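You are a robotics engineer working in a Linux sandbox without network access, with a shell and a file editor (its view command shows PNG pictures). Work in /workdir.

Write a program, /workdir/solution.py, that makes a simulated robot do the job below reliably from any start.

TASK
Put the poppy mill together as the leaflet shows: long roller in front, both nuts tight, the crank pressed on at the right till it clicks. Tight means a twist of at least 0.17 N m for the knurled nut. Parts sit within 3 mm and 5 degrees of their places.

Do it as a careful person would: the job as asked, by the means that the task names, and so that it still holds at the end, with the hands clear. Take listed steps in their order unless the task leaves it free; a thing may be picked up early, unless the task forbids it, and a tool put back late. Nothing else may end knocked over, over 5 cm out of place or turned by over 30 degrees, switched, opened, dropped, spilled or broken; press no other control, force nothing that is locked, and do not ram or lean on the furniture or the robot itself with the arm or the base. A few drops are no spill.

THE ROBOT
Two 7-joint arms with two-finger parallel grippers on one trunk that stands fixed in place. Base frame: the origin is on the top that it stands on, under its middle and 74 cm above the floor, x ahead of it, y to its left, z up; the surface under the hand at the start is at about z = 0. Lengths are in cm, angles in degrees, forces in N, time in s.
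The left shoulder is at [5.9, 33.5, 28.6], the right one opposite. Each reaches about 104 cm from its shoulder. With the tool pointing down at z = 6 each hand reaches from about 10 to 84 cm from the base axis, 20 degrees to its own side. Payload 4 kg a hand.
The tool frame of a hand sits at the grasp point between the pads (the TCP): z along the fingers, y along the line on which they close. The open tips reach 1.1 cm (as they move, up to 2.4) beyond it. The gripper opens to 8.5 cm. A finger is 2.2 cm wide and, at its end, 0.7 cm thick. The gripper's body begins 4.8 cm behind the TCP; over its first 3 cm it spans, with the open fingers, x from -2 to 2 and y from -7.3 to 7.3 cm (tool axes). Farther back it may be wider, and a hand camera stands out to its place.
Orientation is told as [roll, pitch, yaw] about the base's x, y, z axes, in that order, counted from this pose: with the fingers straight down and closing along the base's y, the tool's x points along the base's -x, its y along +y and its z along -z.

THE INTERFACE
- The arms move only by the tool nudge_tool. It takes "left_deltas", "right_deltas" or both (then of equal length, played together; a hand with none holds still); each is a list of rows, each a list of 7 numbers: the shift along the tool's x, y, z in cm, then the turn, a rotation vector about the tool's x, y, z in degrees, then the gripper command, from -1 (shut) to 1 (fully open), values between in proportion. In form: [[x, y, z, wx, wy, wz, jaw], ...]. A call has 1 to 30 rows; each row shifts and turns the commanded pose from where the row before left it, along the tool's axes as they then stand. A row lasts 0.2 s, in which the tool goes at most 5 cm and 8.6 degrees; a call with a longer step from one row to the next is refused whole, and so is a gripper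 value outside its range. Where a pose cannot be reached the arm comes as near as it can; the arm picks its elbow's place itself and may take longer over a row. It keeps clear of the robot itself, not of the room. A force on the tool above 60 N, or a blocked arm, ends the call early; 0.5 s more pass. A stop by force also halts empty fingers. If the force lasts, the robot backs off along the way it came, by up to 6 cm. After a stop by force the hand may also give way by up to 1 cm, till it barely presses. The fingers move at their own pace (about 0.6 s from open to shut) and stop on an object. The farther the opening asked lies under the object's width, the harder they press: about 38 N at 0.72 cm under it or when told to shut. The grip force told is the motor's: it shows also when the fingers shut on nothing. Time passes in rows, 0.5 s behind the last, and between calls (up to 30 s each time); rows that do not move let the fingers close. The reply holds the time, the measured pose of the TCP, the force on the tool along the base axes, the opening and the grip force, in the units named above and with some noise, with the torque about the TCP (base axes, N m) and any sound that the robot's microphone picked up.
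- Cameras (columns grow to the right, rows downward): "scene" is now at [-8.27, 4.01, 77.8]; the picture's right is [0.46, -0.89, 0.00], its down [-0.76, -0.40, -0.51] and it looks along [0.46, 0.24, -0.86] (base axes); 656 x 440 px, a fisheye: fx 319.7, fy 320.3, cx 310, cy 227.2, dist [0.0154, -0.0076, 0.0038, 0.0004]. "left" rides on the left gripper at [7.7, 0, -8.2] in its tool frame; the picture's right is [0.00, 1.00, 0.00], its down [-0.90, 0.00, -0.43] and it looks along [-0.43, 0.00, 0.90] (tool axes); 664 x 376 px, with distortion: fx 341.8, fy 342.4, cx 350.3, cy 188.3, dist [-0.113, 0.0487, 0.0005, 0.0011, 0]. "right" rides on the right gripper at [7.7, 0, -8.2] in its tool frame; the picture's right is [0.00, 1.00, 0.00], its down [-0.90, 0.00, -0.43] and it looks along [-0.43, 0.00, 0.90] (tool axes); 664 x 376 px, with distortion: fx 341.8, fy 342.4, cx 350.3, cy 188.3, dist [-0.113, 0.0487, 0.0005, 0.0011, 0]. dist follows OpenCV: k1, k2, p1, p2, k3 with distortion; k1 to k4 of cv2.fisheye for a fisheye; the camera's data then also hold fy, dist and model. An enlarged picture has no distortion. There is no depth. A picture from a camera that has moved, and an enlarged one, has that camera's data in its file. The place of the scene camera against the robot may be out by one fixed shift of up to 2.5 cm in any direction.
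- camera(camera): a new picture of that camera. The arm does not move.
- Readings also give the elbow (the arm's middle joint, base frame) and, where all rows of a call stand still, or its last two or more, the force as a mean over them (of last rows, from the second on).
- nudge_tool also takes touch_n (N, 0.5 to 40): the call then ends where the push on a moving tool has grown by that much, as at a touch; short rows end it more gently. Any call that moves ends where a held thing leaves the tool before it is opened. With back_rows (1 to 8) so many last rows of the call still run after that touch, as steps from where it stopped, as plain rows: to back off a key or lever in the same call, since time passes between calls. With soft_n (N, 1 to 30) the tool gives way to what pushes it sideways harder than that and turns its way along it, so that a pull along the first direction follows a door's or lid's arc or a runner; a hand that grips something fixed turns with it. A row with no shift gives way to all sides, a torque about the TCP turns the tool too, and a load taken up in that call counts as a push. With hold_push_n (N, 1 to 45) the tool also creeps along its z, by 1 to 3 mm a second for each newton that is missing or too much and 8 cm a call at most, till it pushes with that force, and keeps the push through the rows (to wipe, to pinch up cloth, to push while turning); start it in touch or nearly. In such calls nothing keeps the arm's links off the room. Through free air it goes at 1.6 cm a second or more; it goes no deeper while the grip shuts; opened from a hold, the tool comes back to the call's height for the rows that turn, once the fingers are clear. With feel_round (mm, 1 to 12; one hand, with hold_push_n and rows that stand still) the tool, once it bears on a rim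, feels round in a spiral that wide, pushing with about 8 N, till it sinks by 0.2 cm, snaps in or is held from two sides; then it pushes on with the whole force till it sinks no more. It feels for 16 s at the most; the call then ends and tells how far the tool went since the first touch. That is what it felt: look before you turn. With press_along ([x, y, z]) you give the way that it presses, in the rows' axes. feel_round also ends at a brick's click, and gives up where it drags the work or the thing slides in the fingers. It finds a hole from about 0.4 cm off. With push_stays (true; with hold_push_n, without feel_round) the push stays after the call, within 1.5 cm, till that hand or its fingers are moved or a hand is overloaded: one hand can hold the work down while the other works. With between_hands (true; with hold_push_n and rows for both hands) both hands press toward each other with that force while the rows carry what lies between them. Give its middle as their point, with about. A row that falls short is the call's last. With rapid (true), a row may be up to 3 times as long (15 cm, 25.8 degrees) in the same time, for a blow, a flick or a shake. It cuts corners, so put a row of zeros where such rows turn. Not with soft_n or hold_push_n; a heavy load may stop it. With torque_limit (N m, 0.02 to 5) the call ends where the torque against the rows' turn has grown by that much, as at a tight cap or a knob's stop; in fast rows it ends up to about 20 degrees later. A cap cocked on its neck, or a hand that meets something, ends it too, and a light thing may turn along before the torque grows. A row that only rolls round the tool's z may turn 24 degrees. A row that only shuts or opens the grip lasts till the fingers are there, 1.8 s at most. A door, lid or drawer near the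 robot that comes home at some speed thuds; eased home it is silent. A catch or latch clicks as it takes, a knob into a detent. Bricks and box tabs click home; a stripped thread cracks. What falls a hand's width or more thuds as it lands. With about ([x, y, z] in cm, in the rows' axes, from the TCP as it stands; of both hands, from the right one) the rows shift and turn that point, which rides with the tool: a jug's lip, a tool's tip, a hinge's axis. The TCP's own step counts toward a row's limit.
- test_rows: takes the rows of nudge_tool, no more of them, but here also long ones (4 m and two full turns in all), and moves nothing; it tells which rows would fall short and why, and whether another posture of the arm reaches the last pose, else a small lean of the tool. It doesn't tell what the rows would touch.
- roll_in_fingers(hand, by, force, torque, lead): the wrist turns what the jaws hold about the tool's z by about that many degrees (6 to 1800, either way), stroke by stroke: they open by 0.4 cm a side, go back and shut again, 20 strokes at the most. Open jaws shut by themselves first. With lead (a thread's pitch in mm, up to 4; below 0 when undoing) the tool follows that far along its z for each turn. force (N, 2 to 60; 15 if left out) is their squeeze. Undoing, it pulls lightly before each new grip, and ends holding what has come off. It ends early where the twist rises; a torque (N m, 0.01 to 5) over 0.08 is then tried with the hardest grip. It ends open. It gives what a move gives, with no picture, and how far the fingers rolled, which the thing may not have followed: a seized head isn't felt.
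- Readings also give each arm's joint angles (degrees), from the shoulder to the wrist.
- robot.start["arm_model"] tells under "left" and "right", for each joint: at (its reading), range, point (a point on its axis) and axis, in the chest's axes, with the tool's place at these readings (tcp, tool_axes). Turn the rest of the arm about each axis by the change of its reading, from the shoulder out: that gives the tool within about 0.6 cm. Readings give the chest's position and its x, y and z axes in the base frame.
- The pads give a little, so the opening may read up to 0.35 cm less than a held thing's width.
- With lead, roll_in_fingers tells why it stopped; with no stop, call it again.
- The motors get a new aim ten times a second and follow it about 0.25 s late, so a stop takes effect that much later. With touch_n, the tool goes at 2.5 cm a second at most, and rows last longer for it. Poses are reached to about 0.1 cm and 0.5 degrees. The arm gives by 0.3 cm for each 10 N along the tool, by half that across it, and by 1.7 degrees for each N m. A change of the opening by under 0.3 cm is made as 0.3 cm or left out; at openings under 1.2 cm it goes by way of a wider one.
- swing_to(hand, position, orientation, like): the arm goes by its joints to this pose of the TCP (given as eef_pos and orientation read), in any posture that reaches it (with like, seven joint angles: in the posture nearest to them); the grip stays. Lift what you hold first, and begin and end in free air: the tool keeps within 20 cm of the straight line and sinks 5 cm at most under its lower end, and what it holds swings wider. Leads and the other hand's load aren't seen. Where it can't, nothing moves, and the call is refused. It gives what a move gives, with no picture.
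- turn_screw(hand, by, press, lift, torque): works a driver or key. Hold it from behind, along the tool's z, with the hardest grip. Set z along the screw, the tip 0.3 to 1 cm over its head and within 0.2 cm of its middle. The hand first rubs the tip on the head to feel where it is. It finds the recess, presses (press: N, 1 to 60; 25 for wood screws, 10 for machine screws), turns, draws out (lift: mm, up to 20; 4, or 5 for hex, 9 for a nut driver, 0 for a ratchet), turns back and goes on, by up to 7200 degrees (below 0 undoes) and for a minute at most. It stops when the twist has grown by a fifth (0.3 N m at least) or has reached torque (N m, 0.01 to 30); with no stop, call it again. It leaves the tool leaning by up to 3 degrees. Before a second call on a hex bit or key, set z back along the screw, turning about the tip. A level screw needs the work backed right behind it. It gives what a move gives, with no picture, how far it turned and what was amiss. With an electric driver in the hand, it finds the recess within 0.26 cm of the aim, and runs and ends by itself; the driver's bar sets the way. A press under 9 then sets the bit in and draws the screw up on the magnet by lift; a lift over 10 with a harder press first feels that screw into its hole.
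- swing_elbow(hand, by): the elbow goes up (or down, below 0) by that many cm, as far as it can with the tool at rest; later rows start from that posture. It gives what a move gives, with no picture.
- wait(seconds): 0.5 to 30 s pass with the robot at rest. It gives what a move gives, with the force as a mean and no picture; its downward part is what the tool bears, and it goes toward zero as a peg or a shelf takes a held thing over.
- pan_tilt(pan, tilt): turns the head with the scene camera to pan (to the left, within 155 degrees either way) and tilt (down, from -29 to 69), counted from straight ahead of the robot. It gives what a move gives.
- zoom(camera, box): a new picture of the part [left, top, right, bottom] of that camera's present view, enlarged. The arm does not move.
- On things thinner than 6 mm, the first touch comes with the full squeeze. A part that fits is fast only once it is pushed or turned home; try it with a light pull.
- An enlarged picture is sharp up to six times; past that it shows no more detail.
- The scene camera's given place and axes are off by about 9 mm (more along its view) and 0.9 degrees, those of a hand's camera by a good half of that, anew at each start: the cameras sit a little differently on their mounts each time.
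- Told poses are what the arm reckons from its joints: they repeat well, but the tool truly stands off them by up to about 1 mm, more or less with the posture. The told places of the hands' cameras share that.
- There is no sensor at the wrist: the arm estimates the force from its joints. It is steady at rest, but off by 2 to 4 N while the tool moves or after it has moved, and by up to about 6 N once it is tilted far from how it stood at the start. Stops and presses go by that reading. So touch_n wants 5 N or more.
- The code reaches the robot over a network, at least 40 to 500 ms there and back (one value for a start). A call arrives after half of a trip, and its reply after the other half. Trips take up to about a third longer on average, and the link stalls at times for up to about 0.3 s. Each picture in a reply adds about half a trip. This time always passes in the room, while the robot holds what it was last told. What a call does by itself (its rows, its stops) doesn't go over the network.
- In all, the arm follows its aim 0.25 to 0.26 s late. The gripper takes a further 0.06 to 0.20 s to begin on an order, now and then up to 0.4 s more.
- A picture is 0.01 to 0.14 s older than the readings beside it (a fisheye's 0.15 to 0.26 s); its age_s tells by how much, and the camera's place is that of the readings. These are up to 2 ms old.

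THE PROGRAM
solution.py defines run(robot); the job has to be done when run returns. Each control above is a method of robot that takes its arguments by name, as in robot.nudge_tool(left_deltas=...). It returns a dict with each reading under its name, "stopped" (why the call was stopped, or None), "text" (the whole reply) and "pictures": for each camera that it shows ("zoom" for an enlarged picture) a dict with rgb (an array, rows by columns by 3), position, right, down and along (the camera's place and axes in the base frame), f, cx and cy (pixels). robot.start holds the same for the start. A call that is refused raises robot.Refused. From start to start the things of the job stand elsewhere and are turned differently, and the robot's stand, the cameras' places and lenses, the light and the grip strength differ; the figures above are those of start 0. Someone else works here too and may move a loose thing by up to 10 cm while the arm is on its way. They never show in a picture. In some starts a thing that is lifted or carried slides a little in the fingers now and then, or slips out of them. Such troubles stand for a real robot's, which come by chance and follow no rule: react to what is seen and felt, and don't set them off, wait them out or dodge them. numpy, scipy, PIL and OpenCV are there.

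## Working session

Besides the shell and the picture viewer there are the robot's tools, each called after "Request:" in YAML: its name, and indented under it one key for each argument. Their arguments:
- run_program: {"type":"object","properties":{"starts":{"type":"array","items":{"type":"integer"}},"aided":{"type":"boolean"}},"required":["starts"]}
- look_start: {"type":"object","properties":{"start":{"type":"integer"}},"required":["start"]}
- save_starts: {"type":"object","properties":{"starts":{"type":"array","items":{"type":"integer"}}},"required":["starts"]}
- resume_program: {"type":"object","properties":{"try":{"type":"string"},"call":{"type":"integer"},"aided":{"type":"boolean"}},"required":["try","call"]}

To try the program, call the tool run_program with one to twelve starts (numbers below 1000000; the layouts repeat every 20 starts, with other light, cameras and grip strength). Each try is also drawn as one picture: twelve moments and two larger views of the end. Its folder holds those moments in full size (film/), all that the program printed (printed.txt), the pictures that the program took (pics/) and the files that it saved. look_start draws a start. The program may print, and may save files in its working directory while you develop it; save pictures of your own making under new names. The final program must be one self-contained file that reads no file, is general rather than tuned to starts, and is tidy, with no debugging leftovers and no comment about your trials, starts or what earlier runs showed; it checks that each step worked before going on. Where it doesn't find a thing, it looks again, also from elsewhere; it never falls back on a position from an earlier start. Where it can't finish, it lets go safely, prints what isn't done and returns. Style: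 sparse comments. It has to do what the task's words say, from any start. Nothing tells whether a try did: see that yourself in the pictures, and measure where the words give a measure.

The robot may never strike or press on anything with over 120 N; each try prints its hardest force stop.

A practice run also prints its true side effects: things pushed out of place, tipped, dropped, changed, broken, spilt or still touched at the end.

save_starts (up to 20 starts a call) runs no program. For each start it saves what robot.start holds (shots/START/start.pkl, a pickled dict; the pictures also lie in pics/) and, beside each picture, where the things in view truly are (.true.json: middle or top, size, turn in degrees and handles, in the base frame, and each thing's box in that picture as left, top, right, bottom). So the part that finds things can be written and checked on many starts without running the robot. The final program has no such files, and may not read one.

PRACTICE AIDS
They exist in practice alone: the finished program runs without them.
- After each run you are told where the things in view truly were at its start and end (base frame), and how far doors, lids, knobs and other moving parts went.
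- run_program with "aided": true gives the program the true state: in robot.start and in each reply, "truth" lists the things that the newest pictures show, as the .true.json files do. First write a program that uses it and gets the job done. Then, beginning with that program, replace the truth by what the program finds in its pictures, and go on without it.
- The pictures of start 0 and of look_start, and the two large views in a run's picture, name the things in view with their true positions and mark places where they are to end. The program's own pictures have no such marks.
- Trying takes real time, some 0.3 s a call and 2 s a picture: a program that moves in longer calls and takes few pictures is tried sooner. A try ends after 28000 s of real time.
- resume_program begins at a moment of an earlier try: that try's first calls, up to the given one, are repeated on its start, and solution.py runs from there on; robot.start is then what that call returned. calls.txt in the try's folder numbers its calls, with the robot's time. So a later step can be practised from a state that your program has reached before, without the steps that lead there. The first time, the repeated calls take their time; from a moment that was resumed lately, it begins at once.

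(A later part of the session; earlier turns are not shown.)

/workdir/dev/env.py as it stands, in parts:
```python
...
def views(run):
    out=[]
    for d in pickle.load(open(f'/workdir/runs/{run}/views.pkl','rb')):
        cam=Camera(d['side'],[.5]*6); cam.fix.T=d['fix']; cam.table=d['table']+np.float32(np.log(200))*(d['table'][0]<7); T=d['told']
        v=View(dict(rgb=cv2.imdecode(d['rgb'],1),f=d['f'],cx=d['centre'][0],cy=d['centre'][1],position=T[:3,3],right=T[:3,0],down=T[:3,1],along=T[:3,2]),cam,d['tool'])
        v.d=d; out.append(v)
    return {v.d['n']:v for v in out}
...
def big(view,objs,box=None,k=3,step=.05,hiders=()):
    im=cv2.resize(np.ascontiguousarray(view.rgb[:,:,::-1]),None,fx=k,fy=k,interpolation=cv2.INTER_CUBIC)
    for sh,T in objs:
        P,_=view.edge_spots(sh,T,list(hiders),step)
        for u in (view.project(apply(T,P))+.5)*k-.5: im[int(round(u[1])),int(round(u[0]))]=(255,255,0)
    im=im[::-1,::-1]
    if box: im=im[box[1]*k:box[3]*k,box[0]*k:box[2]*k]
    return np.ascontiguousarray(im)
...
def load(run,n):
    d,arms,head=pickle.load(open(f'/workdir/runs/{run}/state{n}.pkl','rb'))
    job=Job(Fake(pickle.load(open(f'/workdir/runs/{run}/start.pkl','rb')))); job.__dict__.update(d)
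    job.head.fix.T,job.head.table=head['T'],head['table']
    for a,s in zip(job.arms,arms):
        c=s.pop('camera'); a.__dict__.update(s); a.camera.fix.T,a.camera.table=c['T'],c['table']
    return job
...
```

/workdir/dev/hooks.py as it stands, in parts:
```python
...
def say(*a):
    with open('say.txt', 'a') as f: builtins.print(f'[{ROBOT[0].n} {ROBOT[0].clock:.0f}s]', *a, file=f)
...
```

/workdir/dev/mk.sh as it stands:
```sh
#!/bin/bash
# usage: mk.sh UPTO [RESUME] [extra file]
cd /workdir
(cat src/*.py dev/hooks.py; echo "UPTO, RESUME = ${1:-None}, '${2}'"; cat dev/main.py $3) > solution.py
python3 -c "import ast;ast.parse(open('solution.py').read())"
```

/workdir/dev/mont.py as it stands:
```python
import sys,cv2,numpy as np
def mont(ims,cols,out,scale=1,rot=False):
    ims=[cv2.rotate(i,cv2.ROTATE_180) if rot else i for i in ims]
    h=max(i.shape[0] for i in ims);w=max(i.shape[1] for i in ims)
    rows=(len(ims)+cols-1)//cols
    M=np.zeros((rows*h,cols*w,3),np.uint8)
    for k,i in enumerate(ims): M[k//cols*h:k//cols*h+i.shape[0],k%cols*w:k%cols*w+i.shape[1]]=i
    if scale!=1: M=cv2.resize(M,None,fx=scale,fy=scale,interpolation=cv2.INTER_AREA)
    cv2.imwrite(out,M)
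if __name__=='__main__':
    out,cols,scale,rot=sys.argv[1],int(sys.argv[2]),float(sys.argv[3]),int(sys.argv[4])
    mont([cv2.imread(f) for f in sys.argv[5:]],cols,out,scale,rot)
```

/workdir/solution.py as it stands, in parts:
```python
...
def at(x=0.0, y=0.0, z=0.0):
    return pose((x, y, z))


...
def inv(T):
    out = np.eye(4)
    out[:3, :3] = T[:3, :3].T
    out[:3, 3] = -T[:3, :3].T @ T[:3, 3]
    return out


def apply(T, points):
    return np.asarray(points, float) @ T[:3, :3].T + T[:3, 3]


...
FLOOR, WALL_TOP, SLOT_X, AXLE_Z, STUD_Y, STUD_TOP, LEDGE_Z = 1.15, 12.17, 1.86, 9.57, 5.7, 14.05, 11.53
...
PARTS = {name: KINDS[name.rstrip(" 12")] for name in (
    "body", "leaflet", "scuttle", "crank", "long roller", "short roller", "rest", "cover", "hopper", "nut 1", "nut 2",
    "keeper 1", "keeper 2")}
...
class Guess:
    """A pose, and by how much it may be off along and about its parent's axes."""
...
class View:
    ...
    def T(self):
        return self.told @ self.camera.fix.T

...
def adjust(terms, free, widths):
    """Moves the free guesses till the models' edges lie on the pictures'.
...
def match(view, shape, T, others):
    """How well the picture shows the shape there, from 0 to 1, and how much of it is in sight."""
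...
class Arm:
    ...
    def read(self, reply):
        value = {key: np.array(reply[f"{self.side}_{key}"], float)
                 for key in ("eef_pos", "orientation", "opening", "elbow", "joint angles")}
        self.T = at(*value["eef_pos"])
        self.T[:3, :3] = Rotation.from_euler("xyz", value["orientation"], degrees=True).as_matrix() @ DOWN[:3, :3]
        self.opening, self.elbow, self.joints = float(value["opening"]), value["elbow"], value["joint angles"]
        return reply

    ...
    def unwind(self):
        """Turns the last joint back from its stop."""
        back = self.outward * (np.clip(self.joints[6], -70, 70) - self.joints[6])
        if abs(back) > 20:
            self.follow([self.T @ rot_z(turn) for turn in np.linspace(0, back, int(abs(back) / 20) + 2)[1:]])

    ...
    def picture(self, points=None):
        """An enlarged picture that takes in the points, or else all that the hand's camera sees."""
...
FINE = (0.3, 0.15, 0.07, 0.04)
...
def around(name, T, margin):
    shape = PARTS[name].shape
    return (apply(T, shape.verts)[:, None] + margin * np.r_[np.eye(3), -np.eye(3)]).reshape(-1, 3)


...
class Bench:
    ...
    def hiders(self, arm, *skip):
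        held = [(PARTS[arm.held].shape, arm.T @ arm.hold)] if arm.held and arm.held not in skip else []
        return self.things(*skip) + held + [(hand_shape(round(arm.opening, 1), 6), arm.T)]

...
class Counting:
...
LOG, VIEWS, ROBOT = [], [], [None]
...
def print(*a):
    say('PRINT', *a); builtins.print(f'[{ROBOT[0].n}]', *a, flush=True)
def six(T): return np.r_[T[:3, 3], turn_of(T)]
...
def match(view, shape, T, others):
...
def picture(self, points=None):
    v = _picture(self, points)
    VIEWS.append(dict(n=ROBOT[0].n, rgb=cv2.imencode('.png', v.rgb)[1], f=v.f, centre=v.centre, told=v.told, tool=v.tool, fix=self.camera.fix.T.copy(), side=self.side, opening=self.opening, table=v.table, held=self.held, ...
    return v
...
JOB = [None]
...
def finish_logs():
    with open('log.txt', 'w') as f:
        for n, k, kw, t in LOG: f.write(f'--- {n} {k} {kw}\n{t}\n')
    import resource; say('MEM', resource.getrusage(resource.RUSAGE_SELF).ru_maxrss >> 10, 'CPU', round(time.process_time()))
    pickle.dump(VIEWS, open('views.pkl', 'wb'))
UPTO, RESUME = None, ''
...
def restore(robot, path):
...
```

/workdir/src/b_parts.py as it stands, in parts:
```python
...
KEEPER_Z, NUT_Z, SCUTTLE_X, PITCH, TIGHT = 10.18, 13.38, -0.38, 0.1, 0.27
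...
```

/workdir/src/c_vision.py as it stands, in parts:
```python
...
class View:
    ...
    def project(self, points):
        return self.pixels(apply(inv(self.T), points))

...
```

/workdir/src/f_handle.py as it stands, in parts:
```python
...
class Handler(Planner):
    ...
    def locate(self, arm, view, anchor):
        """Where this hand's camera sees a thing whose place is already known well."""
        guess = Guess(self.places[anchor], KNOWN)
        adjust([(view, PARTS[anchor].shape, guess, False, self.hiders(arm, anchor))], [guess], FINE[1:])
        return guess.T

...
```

```bash
cd /workdir; awk -F'[][ ]' '$2>=458 && $2<=620' runs/028_start205/say.txt | grep -v "travel\|match <l\|anchor\|straighten\|raise elbow" | cut -c1-170 | head -50; grep -A28 "^--- 25[89] \|^--- 260 " runs/028_start205/log.txt | grep -v "left_\|chest\|head pan" | cut -c1-330;  grep -A28 "^--- 45[89] " runs/028_start205/log.txt | grep -v "right_\|chest\|head pan" | cut -c1-330; grep -A28 "^--- 46[0-2] " runs/028_start205/log.txt | grep -v "right_\|chest\|head pan" | cut -c1-330; sed -n 255,264p runs/028_start205/calls.txt | cut -c1-150
```

```text
[459 1026s]   roll 240 0.27 False None z 17.09
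[460 1026s]   match check nut [0.74 1.  ]
[460 1026s] CHECK nut 2 [   0.27   -5.71   13.93   -9.89    6.54 -134.57]
[462 1073s]    > roll_in_fingers the grip shut on nothing thud
[462 1073s]   roll 720 0.27 False 450.0 z 16.76
[463 1073s]   match check nut [0. 0.]
[463 1073s] PRINT right nut: the nut 2 isn't to be seen where it was put
[464 1075s] FIND AGAIN
[474 1085s]   find scene nut 0.54 [  72.49   64.98    1.25   41.83 -100.79 -100.79]
[483 1104s]   looks 2 at [71.94 65.53  1.25]
[483 1104s]   cand nut 2 False [60.71  0.42  1.  ] [ 72.9   55.11   1.29  32.78 108.07 108.07] 2.8s
[483 1104s]   cand nut 2 False [46.74  0.45  0.59] [55.78 65.1   0.01  0.   -0.   -1.58] 2.8s
[483 1104s]   cand nut 2 False [28.63  0.39  0.55] [ 55.81  65.46   1.57 179.98   2.55   0.  ] 2.8s
[493 1130s]   looks 2 at [73.33 55.75  1.29]
[493 1130s]   cand nut 2 False [83.13  0.49  0.6 ] [58.85 64.49  1.24 68.19 70.96 70.96] 3.1s
[493 1130s]   cand nut 2 False [53.28  0.41  1.  ] [ 73.14  65.62   1.24  55.33 -87.54 -87.54] 3.1s
[493 1130s]   cand nut 2 False [6.99 0.35 0.5 ] [ 57.63  65.3    1.55 180.    -0.26   0.  ] 3.1s
[493 1130s] choose nut 2 NONE {} 0.0s
[493 1130s] MAKE WAY nut 2
[493 1130s] choose nut 2 NONE {} 0.0s
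[493 1130s] choose nut 2 NONE {} 0.0s
[493 1130s] choose nut 2 left w 2.45 open 4.65 pick [59.85 64.53  3.03] tilt 0 roll 208 play 39 put [48.19 23.89  3.03] tilt 0 roll 198 play 23 0.2s
[493 1130s] choose nut 2 left w 2.45 open 4.65 pick [59.85 64.53  3.03] tilt 0 roll 208 play 39 put [48.11 23.81  3.03] tilt 0 roll 228 play 23 0.2s
[499 1147s]   match inspect nut [0. 1.]
[499 1147s] PRINT right nut: the nut 2 isn't where it was
[499 1147s] FIND AGAIN
[508 1150s]   find scene nut 0.55 [  70.2    64.82    1.25   38.52 -103.58 -103.58]
[517 1169s]   looks 3 at [69.69 65.41  1.25]
[517 1169s]   cand nut 2 False [42.43  0.41  0.43] [53.67 65.02 -0.01  0.    0.   -2.2 ] 4.5s
[517 1169s]   cand nut 2 False [18.87  0.36  0.4 ] [ 53.6   65.53   1.55 179.98  -2.71  -0.  ] 4.5s
[517 1169s]   cand nut 2 False [-1.03  0.33  1.  ] [  71.51   64.62    1.25   13.04 -120.77 -120.77] 4.5s
[526 1184s]   looks 3 at [53.67 65.02  0.77]
[526 1184s]   cand nut 2 False [-55.39   0.13   0.33] [36.27 65.49 -0.    0.    0.   -1.13] 2.3s
[526 1184s]   cand nut 2 False [-91.65   0.22   0.93] [  70.1    64.63    1.22    0.44 -127.08 -127.08] 2.3s
[526 1184s]   cand nut 2 False [-99.13   0.17   0.75] [71.23 64.8   0.04  0.    0.    0.34] 2.3s
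[535 1196s]   looks 3 at [59.63 64.52  1.  ]
[535 1196s]   cand nut 2 False [19.41  0.35  1.  ] [72.   65.19  1.23 49.61 93.56 93.56] 2.8s
[535 1196s]   cand nut 2 False [10.99  0.34  1.  ] [72.18 65.44  1.22 60.51 81.45 81.45] 2.8s
[535 1196s]   cand nut 2 False [7.39 0.33 1.  ] [  71.86   64.61    1.24   13.89 -120.3  -120.3 ] 2.8s
[535 1196s]   cand nut 2 True [-37.85   0.29   1.  ] [ 58.94  65.8   -0.45  56.8   65.69 102.16] 14.9s
[535 1196s]   cand nut 2 True [-39.92   0.28   1.  ] [ 58.94  65.81  -0.45 -69.78  37.34 -70.78] 14.9s
[535 1196s]   cand nut 2 True [-49.26   0.28   1.  ] [58.93 65.75 -0.32 45.46 73.58 88.52] 14.9s
[538 1218s]   find left nut 0.49 [ 73.12 -10.2    1.25  33.34 107.65 107.65]
[546 1240s]   looks 1 at [73.56 -9.56  1.25]
[546 1240s]   cand nut 2 False [0. 0. 0.] [58.85 64.49  1.24 68.19 70.96 70.96] 0.8s
[546 1240s]   cand nut 2 False [-10.56   0.29   1.  ] [ 73.48 -10.18  -0.    -0.     0.    -0.16] 0.8s
[546 1240s]   cand nut 2 False [-11.1    0.29   1.  ] [ 73.98   6.95   1.24  59.26 -82.99 -82.99] 0.8s
[546 1240s]   cand nut 2 True [10.75  0.44  0.49] [ 54.53  -6.94  10.11  51.46 -16.23  25.73] 10.5s
[546 1240s]   cand nut 2 True [8.   0.44 0.33] [ 54.19  -7.87   8.64  56.67 -22.73  22.27] 10.5s
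[546 1240s]   cand nut 2 True [0. 0. 0.] [58.85 64.49  1.24 68.19 70.96 70.96] 10.5s
--- 258 nudge_tool {'touch_n': 6}
clock: 606.6
right_eef_pos: [34.84, -10.57, 16.92]
right_orientation: [-0.4, 1.3, -74.5]
right_ft_force: [-0.7, -0.6, -0.3]
right_moment: [0.01, -0.21, -0.11]
right_opening: 2.39
right_finger_force: 41.0
right_joint angles: [-5.3, 29.8, -59.0, 112.2, 29.8, 54.8, 37.5]
right_elbow: [26.31, -35.69, 65.37]
right joints allow a turn about the tool's z of: [320.0, -180.0]
stopped in row 15 (right hand): the force on the tool changed by as much as was asked; the commanded pose now lies on the row's line, as far along as the tool got
--- 259 roll_in_fingers {'hand': 'right', 'by': 240.0, 'torque': 0.27, 'lead': 1.0}
clock: 616.9
right_eef_pos: [34.89, -10.64, 16.98]
right_orientation: [1.4, -0.3, 45.4]
right_ft_force: [-1.8, -2.5, 0.5]
right_mean force: [-1.8, -2.48, 0.46]
right_moment: [0.14, -0.37, -0.16]
right_opening: 3.6
right_finger_force: 0.1
right_joint angles: [47.7, 17.8, 14.4, 113.9, -7.7, 49.1, -163.4]
right_elbow: [15.23, -23.7, 68.58]
fingers rolled: 240.0
strokes: 2
--- 260 nudge_tool {}
clock: 619.4
right_eef_pos: [34.79, -10.61, 16.84]
right_orientation: [-0.5, -1.4, 138.8]
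right_ft_force: [-0.8, -1.4, -0.8]
right_moment: [-0.03, -0.23, -0.14]
right_opening: 3.6
right_finger_force: 0.0
right_joint angles: [-4.6, 29.0, -57.2, 112.5, 28.4, 53.9, -107.7]
right_elbow: [25.8, -35.4, 65.7]
right joints allow a turn about the tool's z of: [170.0, -330.0]
--- 262 nudge_tool {}
clock: 625.1
--- 458 roll_in_fingers {'hand': 'left', 'by': 240.0, 'torque': 0.27, 'lead': 1.0}
clock: 1024.3
left_eef_pos: [34.88, -10.53, 17.11]
left_orientation: [1.3, -1.2, -75.1]
left_ft_force: [1.5, -1.3, 0.5]
left_mean force: [1.15, -1.23, 0.15]
left_moment: [0.13, 0.31, 0.01]
left_opening: 3.75
left_finger_force: 0.1
left_joint angles: [25.2, 50.0, -62.6, 82.8, 46.6, 73.6, 163.3]
left_elbow: [35.18, 20.29, 56.11]
fingers rolled: 240.0
strokes: 2
--- 459 nudge_tool {}
clock: 1025.9
left_eef_pos: [34.9, -10.57, 17.09]
left_orientation: [-1.4, -1.6, 18.8]
left_ft_force: [0.0, 0.0, 0.4]
left_moment: [-0.04, 0.07, 0.0]
left_opening: 3.75
left_finger_force: 0.0
left_joint angles: [62.1, 34.5, 8.3, 84.7, -4.1, 59.3, 108.0]
left_elbow: [17.7, 12.1, 63.19]
left joints allow a turn about the tool's z of: [110.0, -330.0]
--- 461 nudge_tool {}
clock: 1027.0
left_eef_pos: [35.58, -10.69, 16.69]
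left_orientation: [0.0, 0.1, 18.4]
left_ft_force: [0.2, 0.2, 1.3]
left_moment: [-0.1, 0.1, -0.05]
left_opening: 3.75
--- 461 nudge_tool {}
clock: 1027.0
left_eef_pos: [35.58, -10.69, 16.69]
left_orientation: [0.0, 0.1, 18.4]
left_ft_force: [0.2, 0.2, 1.3]
left_moment: [-0.1, 0.1, -0.05]
left_opening: 3.75
left_finger_force: 0.0
left_joint angles: [60.0, 36.5, 7.4, 81.7, -5.1, 62.3, 109.8]
left_elbow: [19.0, 11.49, 62.4]
left joints allow a turn about the tool's z of: [110.0, -330.0]
--- 462 roll_in_fingers {'hand': 'left', 'by': 720.0, 'torque': 0.27, 'lead': 1.0}
clock: 1072.6
left_eef_pos: [35.24, -11.28, 16.76]
left_orientation: [-0.2, -0.3, 108.0]
left_ft_force: [0.8, -1.1, 0.8]
left_mean force: [0.84, -1.15, 0.71]
left_moment: [0.14, 0.07, 0.05]
left_opening: 0.0
left_finger_force: 32.9
left_joint angles: [54.2, 37.1, -4.1, 80.4, 3.1, 62.8, 13.2]
left_elbow: [21.31, 12.8, 62.2]
heard: thud
fingers rolled: 450.0
strokes: 4
stopped: the grip shut on nothing
--- 464 nudge_tool {}
clock: 1075.3
255 602.0 s zoom
256 602.3 s test_rows
257 603.2 s nudge_tool
258 606.6 s nudge_tool
259 616.9 s roll_in_fingers
260 619.4 s nudge_tool
261 619.4 s zoom
262 625.1 s nudge_tool
263 625.2 s test_rows
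264 629.9 s nudge_tool
```

```bash
cd /workdir; python3 -c "
import cv2,numpy as np
R='runs/028_start205/'
a=[cv2.imread(R+n) for n in ('o255_nut.jpg','o261_nut.jpg','o454_nut.jpg','o460_nut.jpg')]
a=[cv2.resize(x,(664,376)) for x in a]
b=cv2.imread(R+'o493_seek0.jpg'); b=cv2.resize(b,(1328,376))
cv2.imwrite('/tmp/v.png',np.vstack([np.hstack(a[:2]),np.hstack(a[2:]),b]))"
```

```text
(no output)
```

View /tmp/v.png

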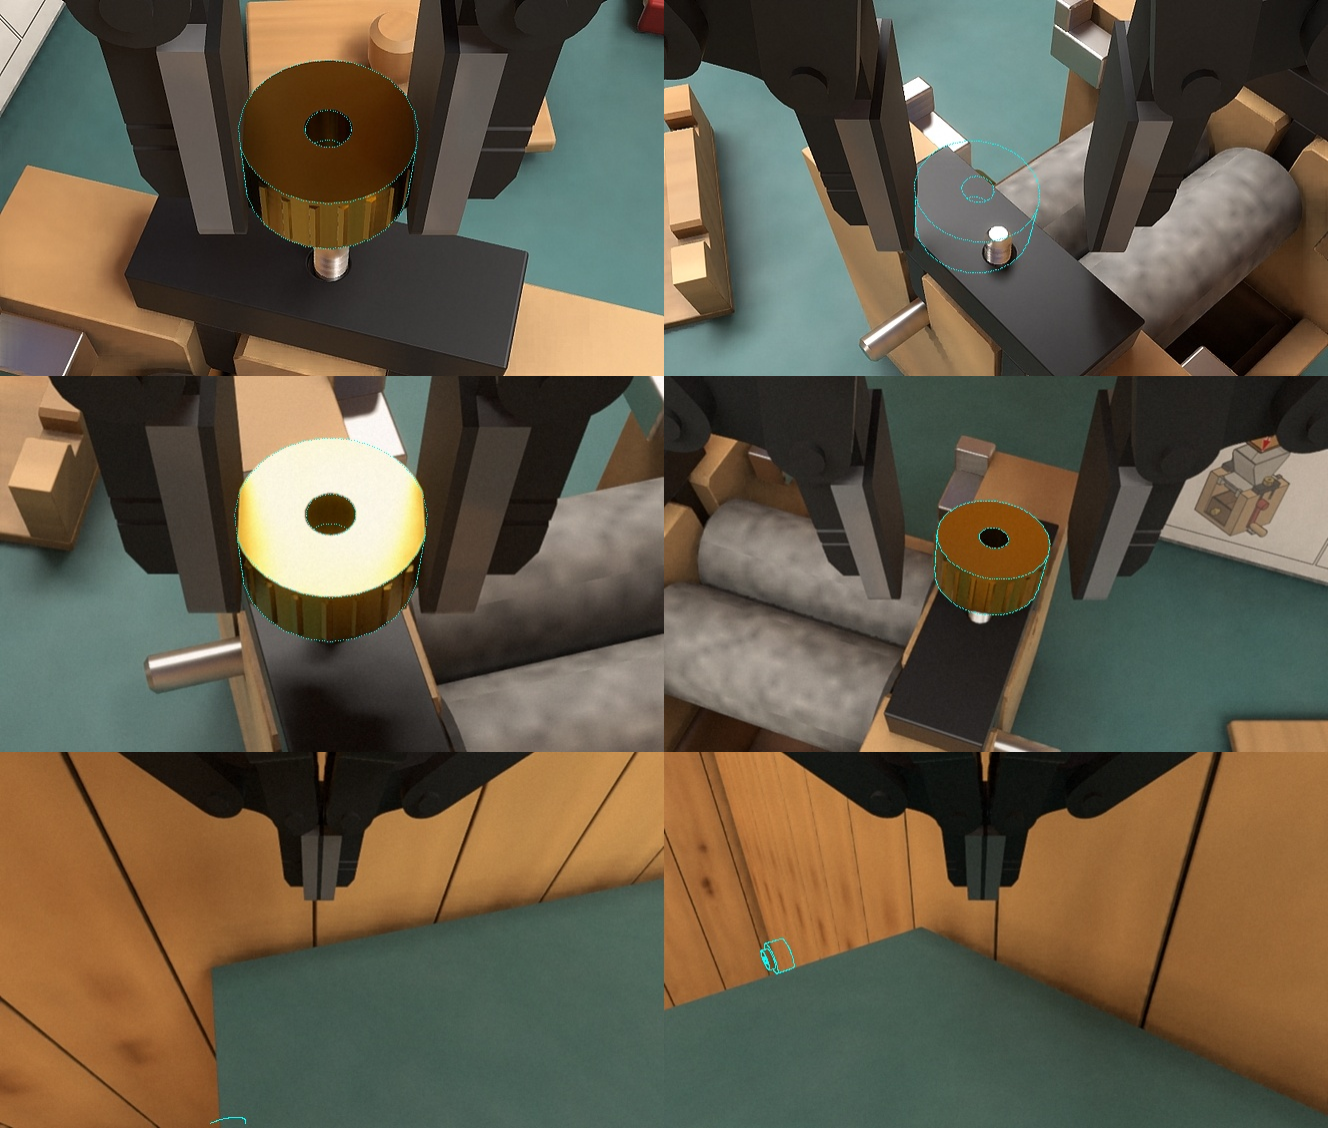

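```bash
cd /workdir; ls runs/028_start205/ | grep state | head -20 | tr '\n' ' '; cat > dev/x4.py <<'EOF'
def run(robot):
    ROBOT[0] = robot = Counting(robot, 258)
    now = robot.start
    job = JOB[0] = restore(robot, '/workdir/runs/' + RESUME)
    for a in job.arms: a.read(now)
    arm = job.arms[1]; arm.asked = 0
    body = job.places['body']
    def shot(tag):
        P = body @ at(0, -STUD_Y, 13.95)
        v = arm.picture(around('nut 2', P, 1.5))
        g = Guess(P, (0.3, 0.3, 0.3, 5, 5, 3)); sh = PARTS['nut 2'].shape; h = job.hiders(arm, 'nut 2')
        adjust([(v, sh, g, False, h)], [g], FINE)
        print(tag, round(match(v, sh, g.T, h).score, 2), six(inv(body) @ g.T), 'tcp', apply(inv(body), arm.T[:3, 3]))
    try:
        shot('before')
        r = arm.read(robot.roll_in_fingers(hand='right', by=240.0, torque=0.27, lead=1.0)); arm.asked = arm.opening
        print(r['stopped'], r.get('heard'))
        shot('rolled')
        robot.wait(seconds=2)
        shot('waited')
        arm.unwind()
        shot('unwound')
    finally: finish_logs()
EOF
dev/mk.sh None 028_start205/$(ls runs/028_start205/ | grep "state2[34]" | tail -1) dev/x4.py; tail -30 solution.py | head -3; grep "RESUME =" solution.py
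```

```text
state100.pkl state1024.pkl state1065.pkl state1114.pkl state122.pkl state143.pkl state163.pkl state183.pkl state209.pkl state240.pkl state262.pkl state302.pkl state374.pkl state380.pkl state438.pkl state464.pkl state499.pkl state54.pkl state561.pkl state617.pkl             _run(robot)
        snapshot(JOB[0])
    finally: finish_logs()
UPTO, RESUME = None, '028_start205/state240.pkl'
```

Request:
resume_program:
  try: "028_start205"
  call: 258

```text
start 205: the program ran to its end; ended at 622 s after 7 calls; force stops 0; side effects: none; picture: runs/029_start205/film.png
truly, at the start (base frame, cm): meal scuttle middle [17.1, 17.6, 2.5], turned -153.0 degrees; long roller middle [17.1, -21.4, 2.8], turned -24.0 degrees; short roller middle [11.1, -17.2, 2.8], turned -24.0 degrees; axle keeper middle [17.2, 4.8, 1.6], turned -118.0 degrees; axle keeper middle [45.9, 31.7, 1.6], turned -124.0 degrees; seed hopper middle [51.8, 0.3, 4.3], turned -151.0 degrees; hopper cover middle [36.4, -27.4, 1.8], turned 109.0 degrees; knurled nut middle [32.4, 21.0, 0.8], turned 55.0 degrees; knurled nut middle [37.7, 20.4, 0.8], turned -114.0 degrees; mill crank middle [22.8, -36.4, 1.1], turned 0.0 degrees; roller rest middle [14.5, -18.7, 1.6], turned -114.0 degrees
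truly, at the end (base frame, cm): meal scuttle middle [33.3, -4.9, 3.7], turned -90.0 degrees; long roller middle [33.0, -6.3, 9.6], turned 0.0 degrees; short roller middle [36.6, -4.9, 9.6], turned -180.0 degrees; axle keeper middle [34.8, 0.8, 11.8], turned -90.0 degrees; axle keeper middle [34.8, -10.7, 11.8], turned -90.0 degrees; seed hopper middle [51.9, 0.4, 4.3], turned -150.0 degrees; hopper cover middle [36.4, -27.4, 1.8], turned 109.0 degrees; knurled nut middle [45.4, -3.6, 1.1], turned -124.0 degrees; knurled nut middle [34.8, 0.7, 14.2], turned -141.0 degrees; mill crank middle [22.8, -36.4, 1.1], turned 0.0 degrees; roller rest middle [14.4, -18.6, 1.6], turned -114.0 degrees; leaflet middle [60.7, -35.0, 13.3], turned -90.0 degrees
[259] before 0.69 [  0.08  -6.02  14.17 -10.19  -2.45   0.33] tcp [-0.03 -5.62 16.91]
[260] None None
[261] rolled 0.02 [ 0.31 -6.09 14.13 -2.91 -0.11  0.75] tcp [ 0.01 -5.74 16.85]
[263] waited 0.01 [ 0.28 -6.06 14.15 -1.57  0.31  0.42] tcp [ 0.01 -5.74 16.84]
[265] unwound 0.12 [-0.51 -6.   13.81 -2.96  6.46  0.29] tcp [-0.07 -5.59 16.84]
```

```bash
cd /workdir; grep -h "anchor\|CHECK\|sight hold\|feel short\|STEP" runs/028_start205/say.txt | awk -F'[][ ]' '$2>=163 && $2<=262 || $2>=454 && $2<=462' | cut -c1-130; cat > /tmp/t.py <<'EOF'
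exec(open('/workdir/dev/env.py').read())
V=views('028_start205'); V2=views('029_start205')
job=load('028_start205',240)
ims=[]
for v in (V[255],V2[259],V[454]):
    arm=job.arms[v.d['side']=='right']; arm.T=v.tool; arm.opening=v.d['opening']; arm.held='nut 2'; arm.hold=v.d['hold'] if v.d['hold'] is not None else V[255].d['hold']
    job.places.pop('nut 2',None)
    B=job.locate(arm,v,'body'); print(six(inv(job.places['body'])@B))
    h=job.hiders(arm,'body','keeper 1','keeper 2')
    K=B@at(0,-STUD_Y,KEEPER_Z)
    ims.append(big(v,[(PARTS['body'].shape,B),(PARTS['keeper 1'].shape,K)],k=2,hiders=h))
cv2.imwrite('/tmp/v.png',np.vstack([i[200:700] for i in ims]))
EOF
python3 /tmp/t.py
```

```text
[163 298s]   anchor [-0.1  -0.03 -0.16  0.04  0.01 -0.06]
[163 298s] CHECK short roller [  1.99   0.13   9.59  68.64  -0.08 166.33]
[163 298s] ==== STEP left keeper
[170 309s]   feel short -0.03 err [ 0.03 -0.05  0.03 -0.4  -0.02 -0.36] F [-1.2, -0.3, 1.0]
[177 317s]   sight hold [-0.02  0.    0.06] [-0.02 -0.66 -0.04]
[177 317s]   anchor [-0.06  0.11 -0.06 -0.01 -0.01 -0.09]
[180 320s]   feel short -0.01 err [-0.02  0.05  0.01 -0.01 -0.08  0.26] F [0.4, -2.2, -0.3]
[183 323s]   anchor [-0.1   0.1  -0.14 -0.01 -0.01 -0.1 ]
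[183 323s] CHECK keeper 2 [  0.09   5.74  10.19  -1.65   0.29 179.94]
[183 323s] ==== STEP right keeper
[189 330s]   feel short -0.02 err [-0.05 -0.09  0.01  0.09  0.02 -0.03] F [0.5, -1.8, 1.0]
[196 340s]   sight hold [-0.01 -0.    0.14] [ 0.02 -0.71 -0.06]
[196 340s]   anchor [-0.06  0.01 -0.05  0.   -0.01 -0.02]
[199 342s]   feel short 1.64 err [ 0.02  0.09 -1.64  0.02 -0.22 -0.1 ] F [-1.0, -2.5, 0.0]
[203 344s]   sight hold [ 0.02 -0.   -0.02] [-0.01  0.12 -0.04]
[203 344s]   anchor [-0.06  0.   -0.06  0.   -0.01 -0.04]
[206 347s]   feel short -0.06 err [-0.04 -0.03  0.06  0.01  0.19 -0.05] F [-0.5, -0.7, 0.2]
[209 350s]   anchor [-0.13  0.03 -0.14 -0.01 -0.01 -0.09]
[209 350s] CHECK keeper 1 [   0.11   -5.64   10.22    1.93    0.35 -179.87]
[209 350s] ==== STEP left nut
[216 360s]   feel short -0.07 err [ 0.03 -0.07  0.07 -0.08 -0.15  0.24] F [-0.2, 0.0, 1.1]
[222 367s]   sight hold [-0.09  0.01  0.11] [ 0.02 -1.54 -0.04]
[222 367s]   anchor [-0.09 -0.05 -0.02  0.   -0.01 -0.02]
[225 372s]   feel short 0.48 err [-0.01  0.03 -0.49  0.01 -0.03  0.03] F [-1.3, -1.0, 1.0]
[227 392s]   anchor [-0.2  -0.02 -0.07  0.    0.   -0.01]
[227 392s] CHECK nut 1 [  0.05   5.66  13.92  -0.16  -1.43 -29.91]
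[230 451s]   anchor [-0.18  0.02 -0.07  0.    0.    0.02]
[230 451s] CHECK nut 1 [  0.05   5.64  13.76  -0.28  -1.57 -29.49]
[233 511s]   anchor [-0.18  0.   -0.07  0.    0.    0.  ]
[233 511s] CHECK nut 1 [  0.05   5.66  13.54  -0.    -1.26 -29.4 ]
[236 564s]   anchor [-0.15 -0.02 -0.11 -0.01 -0.   -0.05]
[236 564s] CHECK nut 1 [  0.04   5.71  13.42   0.85  -0.48 -30.17]
[239 575s]   anchor [-0.13  0.   -0.1  -0.01  0.   -0.06]
[239 575s] CHECK nut 1 [  0.05   5.74  13.38   1.1   -0.47 -29.49]
[240 578s] ==== STEP right nut
[248 593s]   feel short -0.02 err [-0.08  0.09  0.01  0.1   0.08 -0.18] F [-1.2, -2.4, 0.9]
[255 602s]   sight hold [-0.11  0.01  0.04] [-0.12 -1.41  0.05]
[255 602s]   anchor [-0.07  0.   -0.01  0.   -0.01 -0.05]
[258 607s]   feel short 0.75 err [ 0.    0.07 -0.75  0.3  -0.11 -0.22] F [-0.7, -0.6, -0.3]
[261 619s]   anchor [-0.    0.02 -0.03  0.    0.   -0.01]
[454 1009s]   sight hold [-0.12 -0.    0.12] [ 0.38 -1.7  -0.07]
[454 1009s]   anchor [-0.01  0.02 -0.01  0.01 -0.   -0.02]
[457 1014s]   feel short 0.58 err [ 0.07  0.03 -0.58 -0.03  0.1   0.09] F [0.5, -0.1, -0.2]
[460 1026s]   anchor [-0.15  0.03 -0.06  0.01 -0.01 -0.03]
[460 1026s] CHECK nut 2 [   0.27   -5.71   13.93   -9.89    6.54 -134.57]
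[-0.07  0.   -0.01  0.   -0.01 -0.05]
[-0.05  0.01 -0.01  0.   -0.   -0.03]
[-0.01  0.02 -0.01  0.01 -0.   -0.03]
```

View /tmp/v.png

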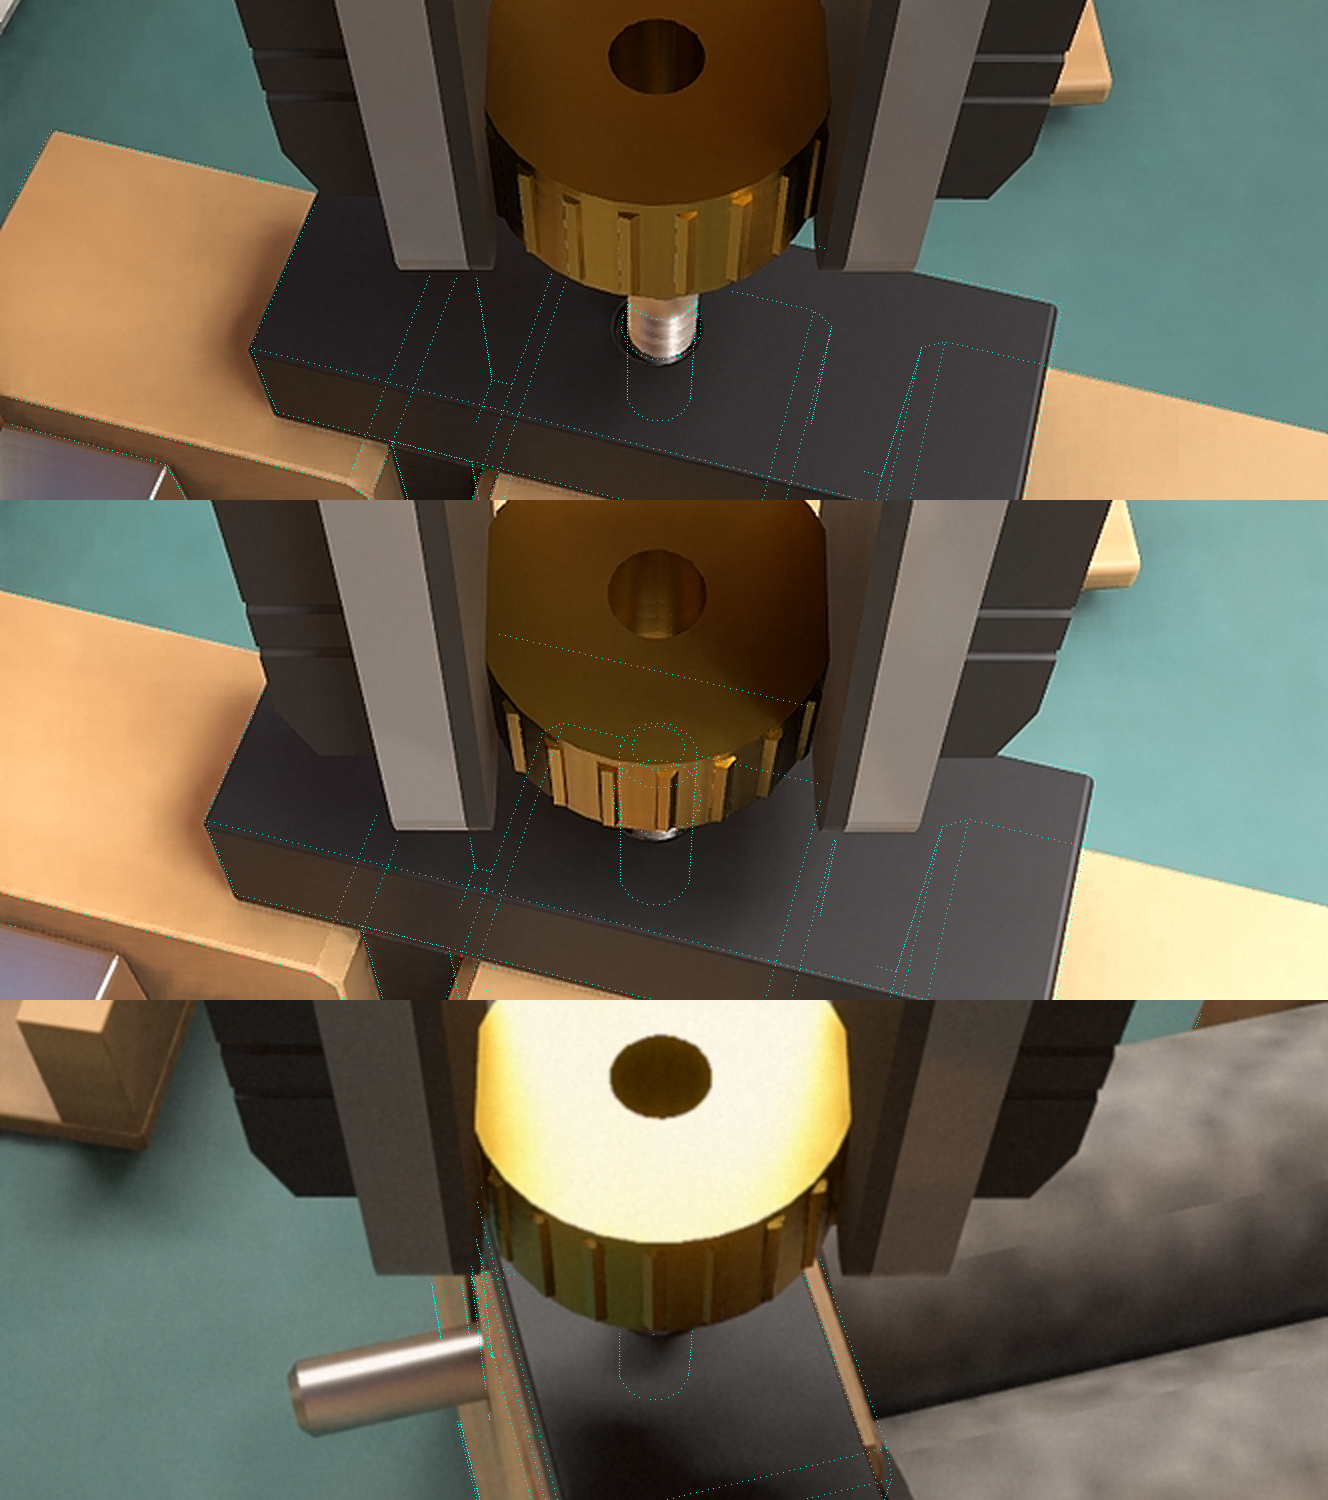

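```bash
cd /workdir; cat dev/dims.py | head -70; grep -h -B1 "sight hold" runs/02[68]_start*/say.txt | grep -A1 "sight nut" | grep hold | sed 's/.*hold//' | head -40
```

```text
import sys,pickle,json
exec(open('/workdir/src/a_geom.py').read())
from types import SimpleNamespace as NS
ALONG_Y=rot_x(-90); ALONG_X=rot_y(90)
def body(d):
    s=[box((-d.L,d.L),(-d.W,d.W),(0,d.F),'wood'),box((d.bx,d.L),(-d.I,d.I),(d.F,d.bh),'wood')]
    o=[(-d.L,d.F),(d.L,d.F),(d.L,d.H)]
    for c in (d.sx,-d.sx):
        o+=[(c+d.sw+d.ch,d.H),(c+d.sw,d.H-d.cv),(c+d.sw,d.sz),(c-d.sw,d.sz),(c-d.sw,d.H-d.cv),(c-d.sw-d.ch,d.H)]
    o+=[(-d.L,d.H)]
    for y in (1,-1):
        s.append(prism(o,(y*d.I,y*d.W),'wood'))
        s.append(lathe([(d.sr,d.H),(d.sr,d.st-.1),(d.sr-.1,d.st)],'steel',at(0,y*d.sy),16))
        s.append(box((-d.tx,d.tx),(y*d.W,y*d.ty),(0,d.tz),'steel'))
        for x in (1,-1):
            s.append(box((x*d.k0,x*d.L),(y*d.ky,y*d.I),(d.kz0,d.kz1),'steel'))
            s.append(box((x*d.k1,x*d.L),(y*d.ky,y*d.I),(d.kz1,d.kz2),'steel'))
    return s
def scuttle(d):
    return [trunk([(d.L,d.W,0),(d.L,d.W,d.H),(d.l,d.w,d.H),(d.l,d.w,d.F)],'walnut'),
      lathe([(d.r0,0),(d.r0,d.z1),(d.r1,d.z2),(d.r1,d.z3),(d.r2,d.z4)],'brass',at(-d.L,0,d.kz)@rot_y(-90))]
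def keeper(d):
    s=[box((-d.L,d.L),(-d.W,d.W),(d.z0,d.H),'black'),lathe([(d.r,d.H-.001),(d.r,d.H+.001)],'black')]
    for c in (d.c,-d.c):
        s.append(prism([(c-d.t+.12,0),(c+d.t-.12,0),(c+d.t,.16),(c+d.t,d.z0),(c-d.t,d.z0),(c-d.t,.16)],(-d.w,d.w),'black'))
    return s
def nut(d):
    return [lathe([(d.r0,0),(d.r0,d.z0),(d.R,d.z0),(d.R,d.H),(d.r,d.H),(d.r,.1)],'brass')]
def hopper(d):
    return [trunk([(d.L,d.W,0),(d.L,d.W,d.F)],'steel'),trunk([(d.b,d.bw,d.F),(d.l,d.w,d.z1),(d.l,d.w,d.H),(d.li,d.wi,d.H),(d.li,d.wi,d.z2),(d.bi,d.bwi,d.F)],'steel')]
def cover(d):
    return [trunk([(d.L,d.W,d.z0),(d.L,d.W,d.z1)],'wood'),lathe([(d.r0,d.z1),(d.R,d.z2),(d.R,d.z3),(d.r1,d.H)],'wood')]
def crank(d):
    return [lathe([(d.rb,1.5),(d.rb,0),(d.R,0),(d.R,d.H-.15),(d.R-.15,d.H)],'red'),box((d.a0,d.L),(-d.w,d.w),(d.z0,d.z1),'red'),
      lathe([(d.r0,d.z1),(d.r,d.h1),(d.r,d.h2),(d.r1,d.h3)],'wood',at(d.c))]
def roller(d):
    return [lathe([(d.R-d.c,-d.L),(d.R,-d.L+d.c),(d.R,d.L-d.c),(d.R-d.c,d.L)],'stone',ALONG_Y,32),
      lathe([(d.r,d.L),(d.r,d.e1-.1),(d.r-.1,d.e1)],'steel',ALONG_Y,16),lathe([(d.r-.1,-d.e2),(d.r,.1-d.e2),(d.r,-d.L)],'steel',ALONG_Y,16)]
def rest(d):
    o=[(-d.L,d.F),(d.L,d.F),(d.L,d.H)]
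    for c in (d.sx,-d.sx):
        o+=[(c+d.sw+d.ch,d.H),(c+d.sw,d.H-d.ch),(c+d.sw,d.sz),(c-d.sw,d.sz),(c-d.sw,d.H-d.ch),(c-d.sw-d.ch,d.H)]
    o+=[(-d.L,d.H)]
    return [box((-d.L,d.L),(-d.W,d.W),(0,d.F),'wood')]+[prism(o,(y*d.I,y*d.W),'wood') for y in (1,-1)]
D=dict(
 body=(body,dict(L=7,W=7.2,I=4.2,F=.8,H=11.4,bx=6,bh=5.5,sx=1.9,sw=.5,ch=.2,cv=.2,sz=8.2,sr=.3,st=13.7,sy=5.7,tx=1.2,ty=9.6,tz=.3,k0=4.6,k1=6.3,ky=3,kz0=9.8,kz1=10.8,kz2=11.8)),
 scuttle=(scuttle,dict(L=6,W=3.85,H=5,l=5.55,w=3.4,F=.4,r0=.5,r1=.95,r2=.7,z1=.7,z2=1.1,z3=2.0,z4=2.2,kz=2.8)),
 keeper=(keeper,dict(L=3.4,W=1.2,z0=2.05,H=3.25,r=.37,c=1.9,t=.42,w=1.15)),
 nut=(nut,dict(r0=.7,z0=.4,R=1.2,H=1.6,r=.3)),
 hopper=(hopper,dict(L=6,W=3.9,F=.3,b=1.7,bw=3.9,l=5.6,w=3.9,z1=7.3,H=8.5,li=5.3,wi=3.6,z2=7.3,bi=1.4,bwi=3.6)),
 cover=(cover,dict(L=5.8,W=4.1,z0=.6,z1=1.2,r0=.9,R=1.1,z2=2.2,z3=3.2,r1=.8,H=3.5)),
 crank=(crank,dict(rb=.45,R=1.1,H=2.2,a0=.9,L=7.7,w=.7,z0=0.0,z1=.6,r0=.55,r=1,r1=.75,h1=1.5,h2=5.5,h3=5.8,c=7)),
 long=(roller,dict(R=1.8,c=.15,L=3.9,r=.4,e1=6.2,e2=9)),
 short=(roller,dict(R=1.8,c=.15,L=3.9,r=.4,e1=6.2,e2=6.2)),
 rest=(rest,dict(L=6.2,W=5.6,I=4.2,F=.4,H=3.2,sx=3.6,sw=.5,ch=.2,sz=2.4)),
)
def flat(x,y,z,yaw): return at(x,y,z)@rot_z(yaw)
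O=[('body',flat(41.4,0.2,0,0)),('scuttle',flat(21.8,5.5,0,-29)@at(1.1)),('keeper',flat(39.7,40.9,0,156)),('keeper',flat(30,18.5,0,96)),('nut',flat(41.7,20.8,0,0)),('nut',flat(43.4,27.5,0,0)),
 ('hopper',flat(60.6,8.2,0,11)),('cover',flat(35.5,-21.4,0,-81)),('crank',flat(24.9,-29.5,1.1,-75)@rot_x(89)@at(-3.3,0,-2.9)),
 ('long',flat(22.6,-11,2.8,31)@at(0,1.4)),('short',flat(15.8,-13.5,2.8,31)),('rest',flat(18.9,-11.6,0,31))]
class V:
    def __init__(s,d):
        s.d=d; s.cam=d['cam']; im=d['rgb']; s.K=(d['f'],d.get('fy',d['f']),d['cx'],d['cy'])
        if 'dist' in d:
            K=np.array([[s.K[0],0,s.K[2]],[0,s.K[1],s.K[3]],[0,0,1]]); im=cv2.undistort(im,K,np.array(d['dist'],float))
        s.rgb=im; s.log=np.log(im.astype(np.float32)+12); s.T=np.eye(4)
        U,_,Vt=np.linalg.svd(np.array([d['right'],d['down'],d['along']]).T); s.T[:3,:3]=U@Vt; s.T[:3,3]=d['position']; s.bl={}
    def px(s,q): return np.c_[q[:,0]/q[:,2]*s.K[0]+s.K[2],q[:,1]/q[:,2]*s.K[1]+s.K[3]]
    def blur(s,g):
        if g not in s.bl: s.bl={g:cv2.GaussianBlur(s.log,(0,0),g)}
 [0.02 0.   0.  ] [-0.16 -1.42 -0.01]
 [-0.12 -0.01  0.1 ] [ 0.2  -1.84 -0.05]
 [-0.12  0.    0.11] [ 0.05 -1.79 -0.13]
 [-0.17  0.02  0.26] [-0.22 -1.45 -0.08]
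 [-0.22  0.    0.05] [-0.4  -1.81 -0.1 ]
 [-0.02  0.01  0.11] [-0.2  -1.44 -0.03]
 [-0.11 -0.    0.17] [-0.13 -1.54 -0.07]
 [-0.15  0.02  0.05] [-0.07 -1.32  0.06]
 [-0.07  0.01  0.01] [ 0.1  -2.11  0.04]
 [-0.14  0.01  0.11] [-0.   -1.09  0.12]
 [-0.09  0.01  0.17] [-0.3  -1.64 -0.1 ]
 [-0.09  0.01  0.16] [-0.15 -1.35 -0.01]
 [-0.2 -0.   0.1] [-0.07 -1.8  -0.11]
 [-0.11  0.01  0.21] [-0.54 -1.34 -0.06]
 [-0.05  0.    0.12] [-0.12 -1.54 -0.07]
 [-0.14  0.01  0.09] [-0.01 -0.75  0.14]
 [0.   0.01 0.18] [-0.02 -1.28  0.03]
 [-0.09  0.01  0.11] [ 0.02 -1.54 -0.04]
 [-0.11  0.01  0.04] [-0.12 -1.41  0.05]
 [-0.01  0.02 -0.01] [-0.54  0.08  0.28]
 [-0.12 -0.    0.12] [ 0.38 -1.7  -0.07]
 [-0.06  0.01  0.13] [ 0.05 -1.3   0.03]
 [-0.03  0.01  0.36] [-0.02 -0.86  0.01]
 [-0.11  0.02  0.16] [-0.26 -1.12 -0.02]
 [-0.07  0.01  0.06] [-0.15 -1.64 -0.04]
 [0.01 0.01 0.12] [-0.03 -2.03 -0.02]
 [ 0.03 -0.01  0.  ] [ 0.02 -1.26 -0.07]
 [ 0.01 -0.01  0.09] [ 0.19 -1.86 -0.04]
 [-0.06 -0.    0.18] [ 0.48 -1.05 -0.01]
 [-0.08  0.    0.09] [-0.01 -1.12 -0.05]
```

```bash
cd /workdir; cat > dev/n1.py <<'EOF'
exec(open('/workdir/dev/env.py').read())
import re as _re
def nut_events():
    out=[]
    for run in sorted(glob.glob('/workdir/runs/02[68]_start*')):
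        run=run.split('/')[-1]; txt=open(f'/workdir/runs/{run}/say.txt').read(); V=None
        for kind in ('sight','inspect','check'):
            for m in _re.finditer(r'\[(\d+) \d+s\]   match %s nut \[([\d.]+)'%kind,txt):
                if float(m[2])<.55: continue
                V=V or views(run); n=int(m[1])
                if n in V and not any(e[0]==run and e[2]==n for e in out): out.append((run,kind,n,V[n]))
    return out
EOF
cat > /tmp/t.py <<'EOF'
exec(open('/workdir/dev/n1.py').read())
E=nut_events(); print(len(E), collections.Counter(e[1] for e in E))
for e in E: e[3].maps={}
pickle.dump([(r,k,n,v.d) for r,k,n,v in E],open('/tmp/nuts.pkl','wb'))
S=[e for e in E if e[1]=='sight']
ims=[]
for run,k,n,v in S[1:30:8]:
    sh=PARTS['nut 1'].shape; g=Guess(v.d['hold'],(.3,.06,.01,.01,.01,1))
    adjust([(v,sh,g,True,[])],[g],FINE); print(run,n,(g.T-v.d['hold'])[:3,3])
    im=big(v,[(sh,v.tool@g.T)],k=3,step=.03); c=(np.array(im.shape[1::-1])-3*v.project(apply(v.tool@g.T,[(0,0,1.)]))[0]).astype(int)
    im=cv2.copyMakeBorder(im,400,400,400,400,0); ims.append(im[c[1]+50:c[1]+750,c[0]+50:c[0]+750])
cv2.imwrite('/tmp/v.png',np.vstack([np.hstack(ims[:2]),np.hstack(ims[2:4])]))
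EOF
python3 /tmp/t.py
```

```text
200 Counter({'check': 126, 'inspect': 47, 'sight': 27})
026_start201 209 [-0. -0.  0.]
026_start206 210 [-0.03  0.    0.  ]
028_start205 255 [-0.04  0.01  0.  ]
028_start213 176 [0.1  0.02 0.  ]
```

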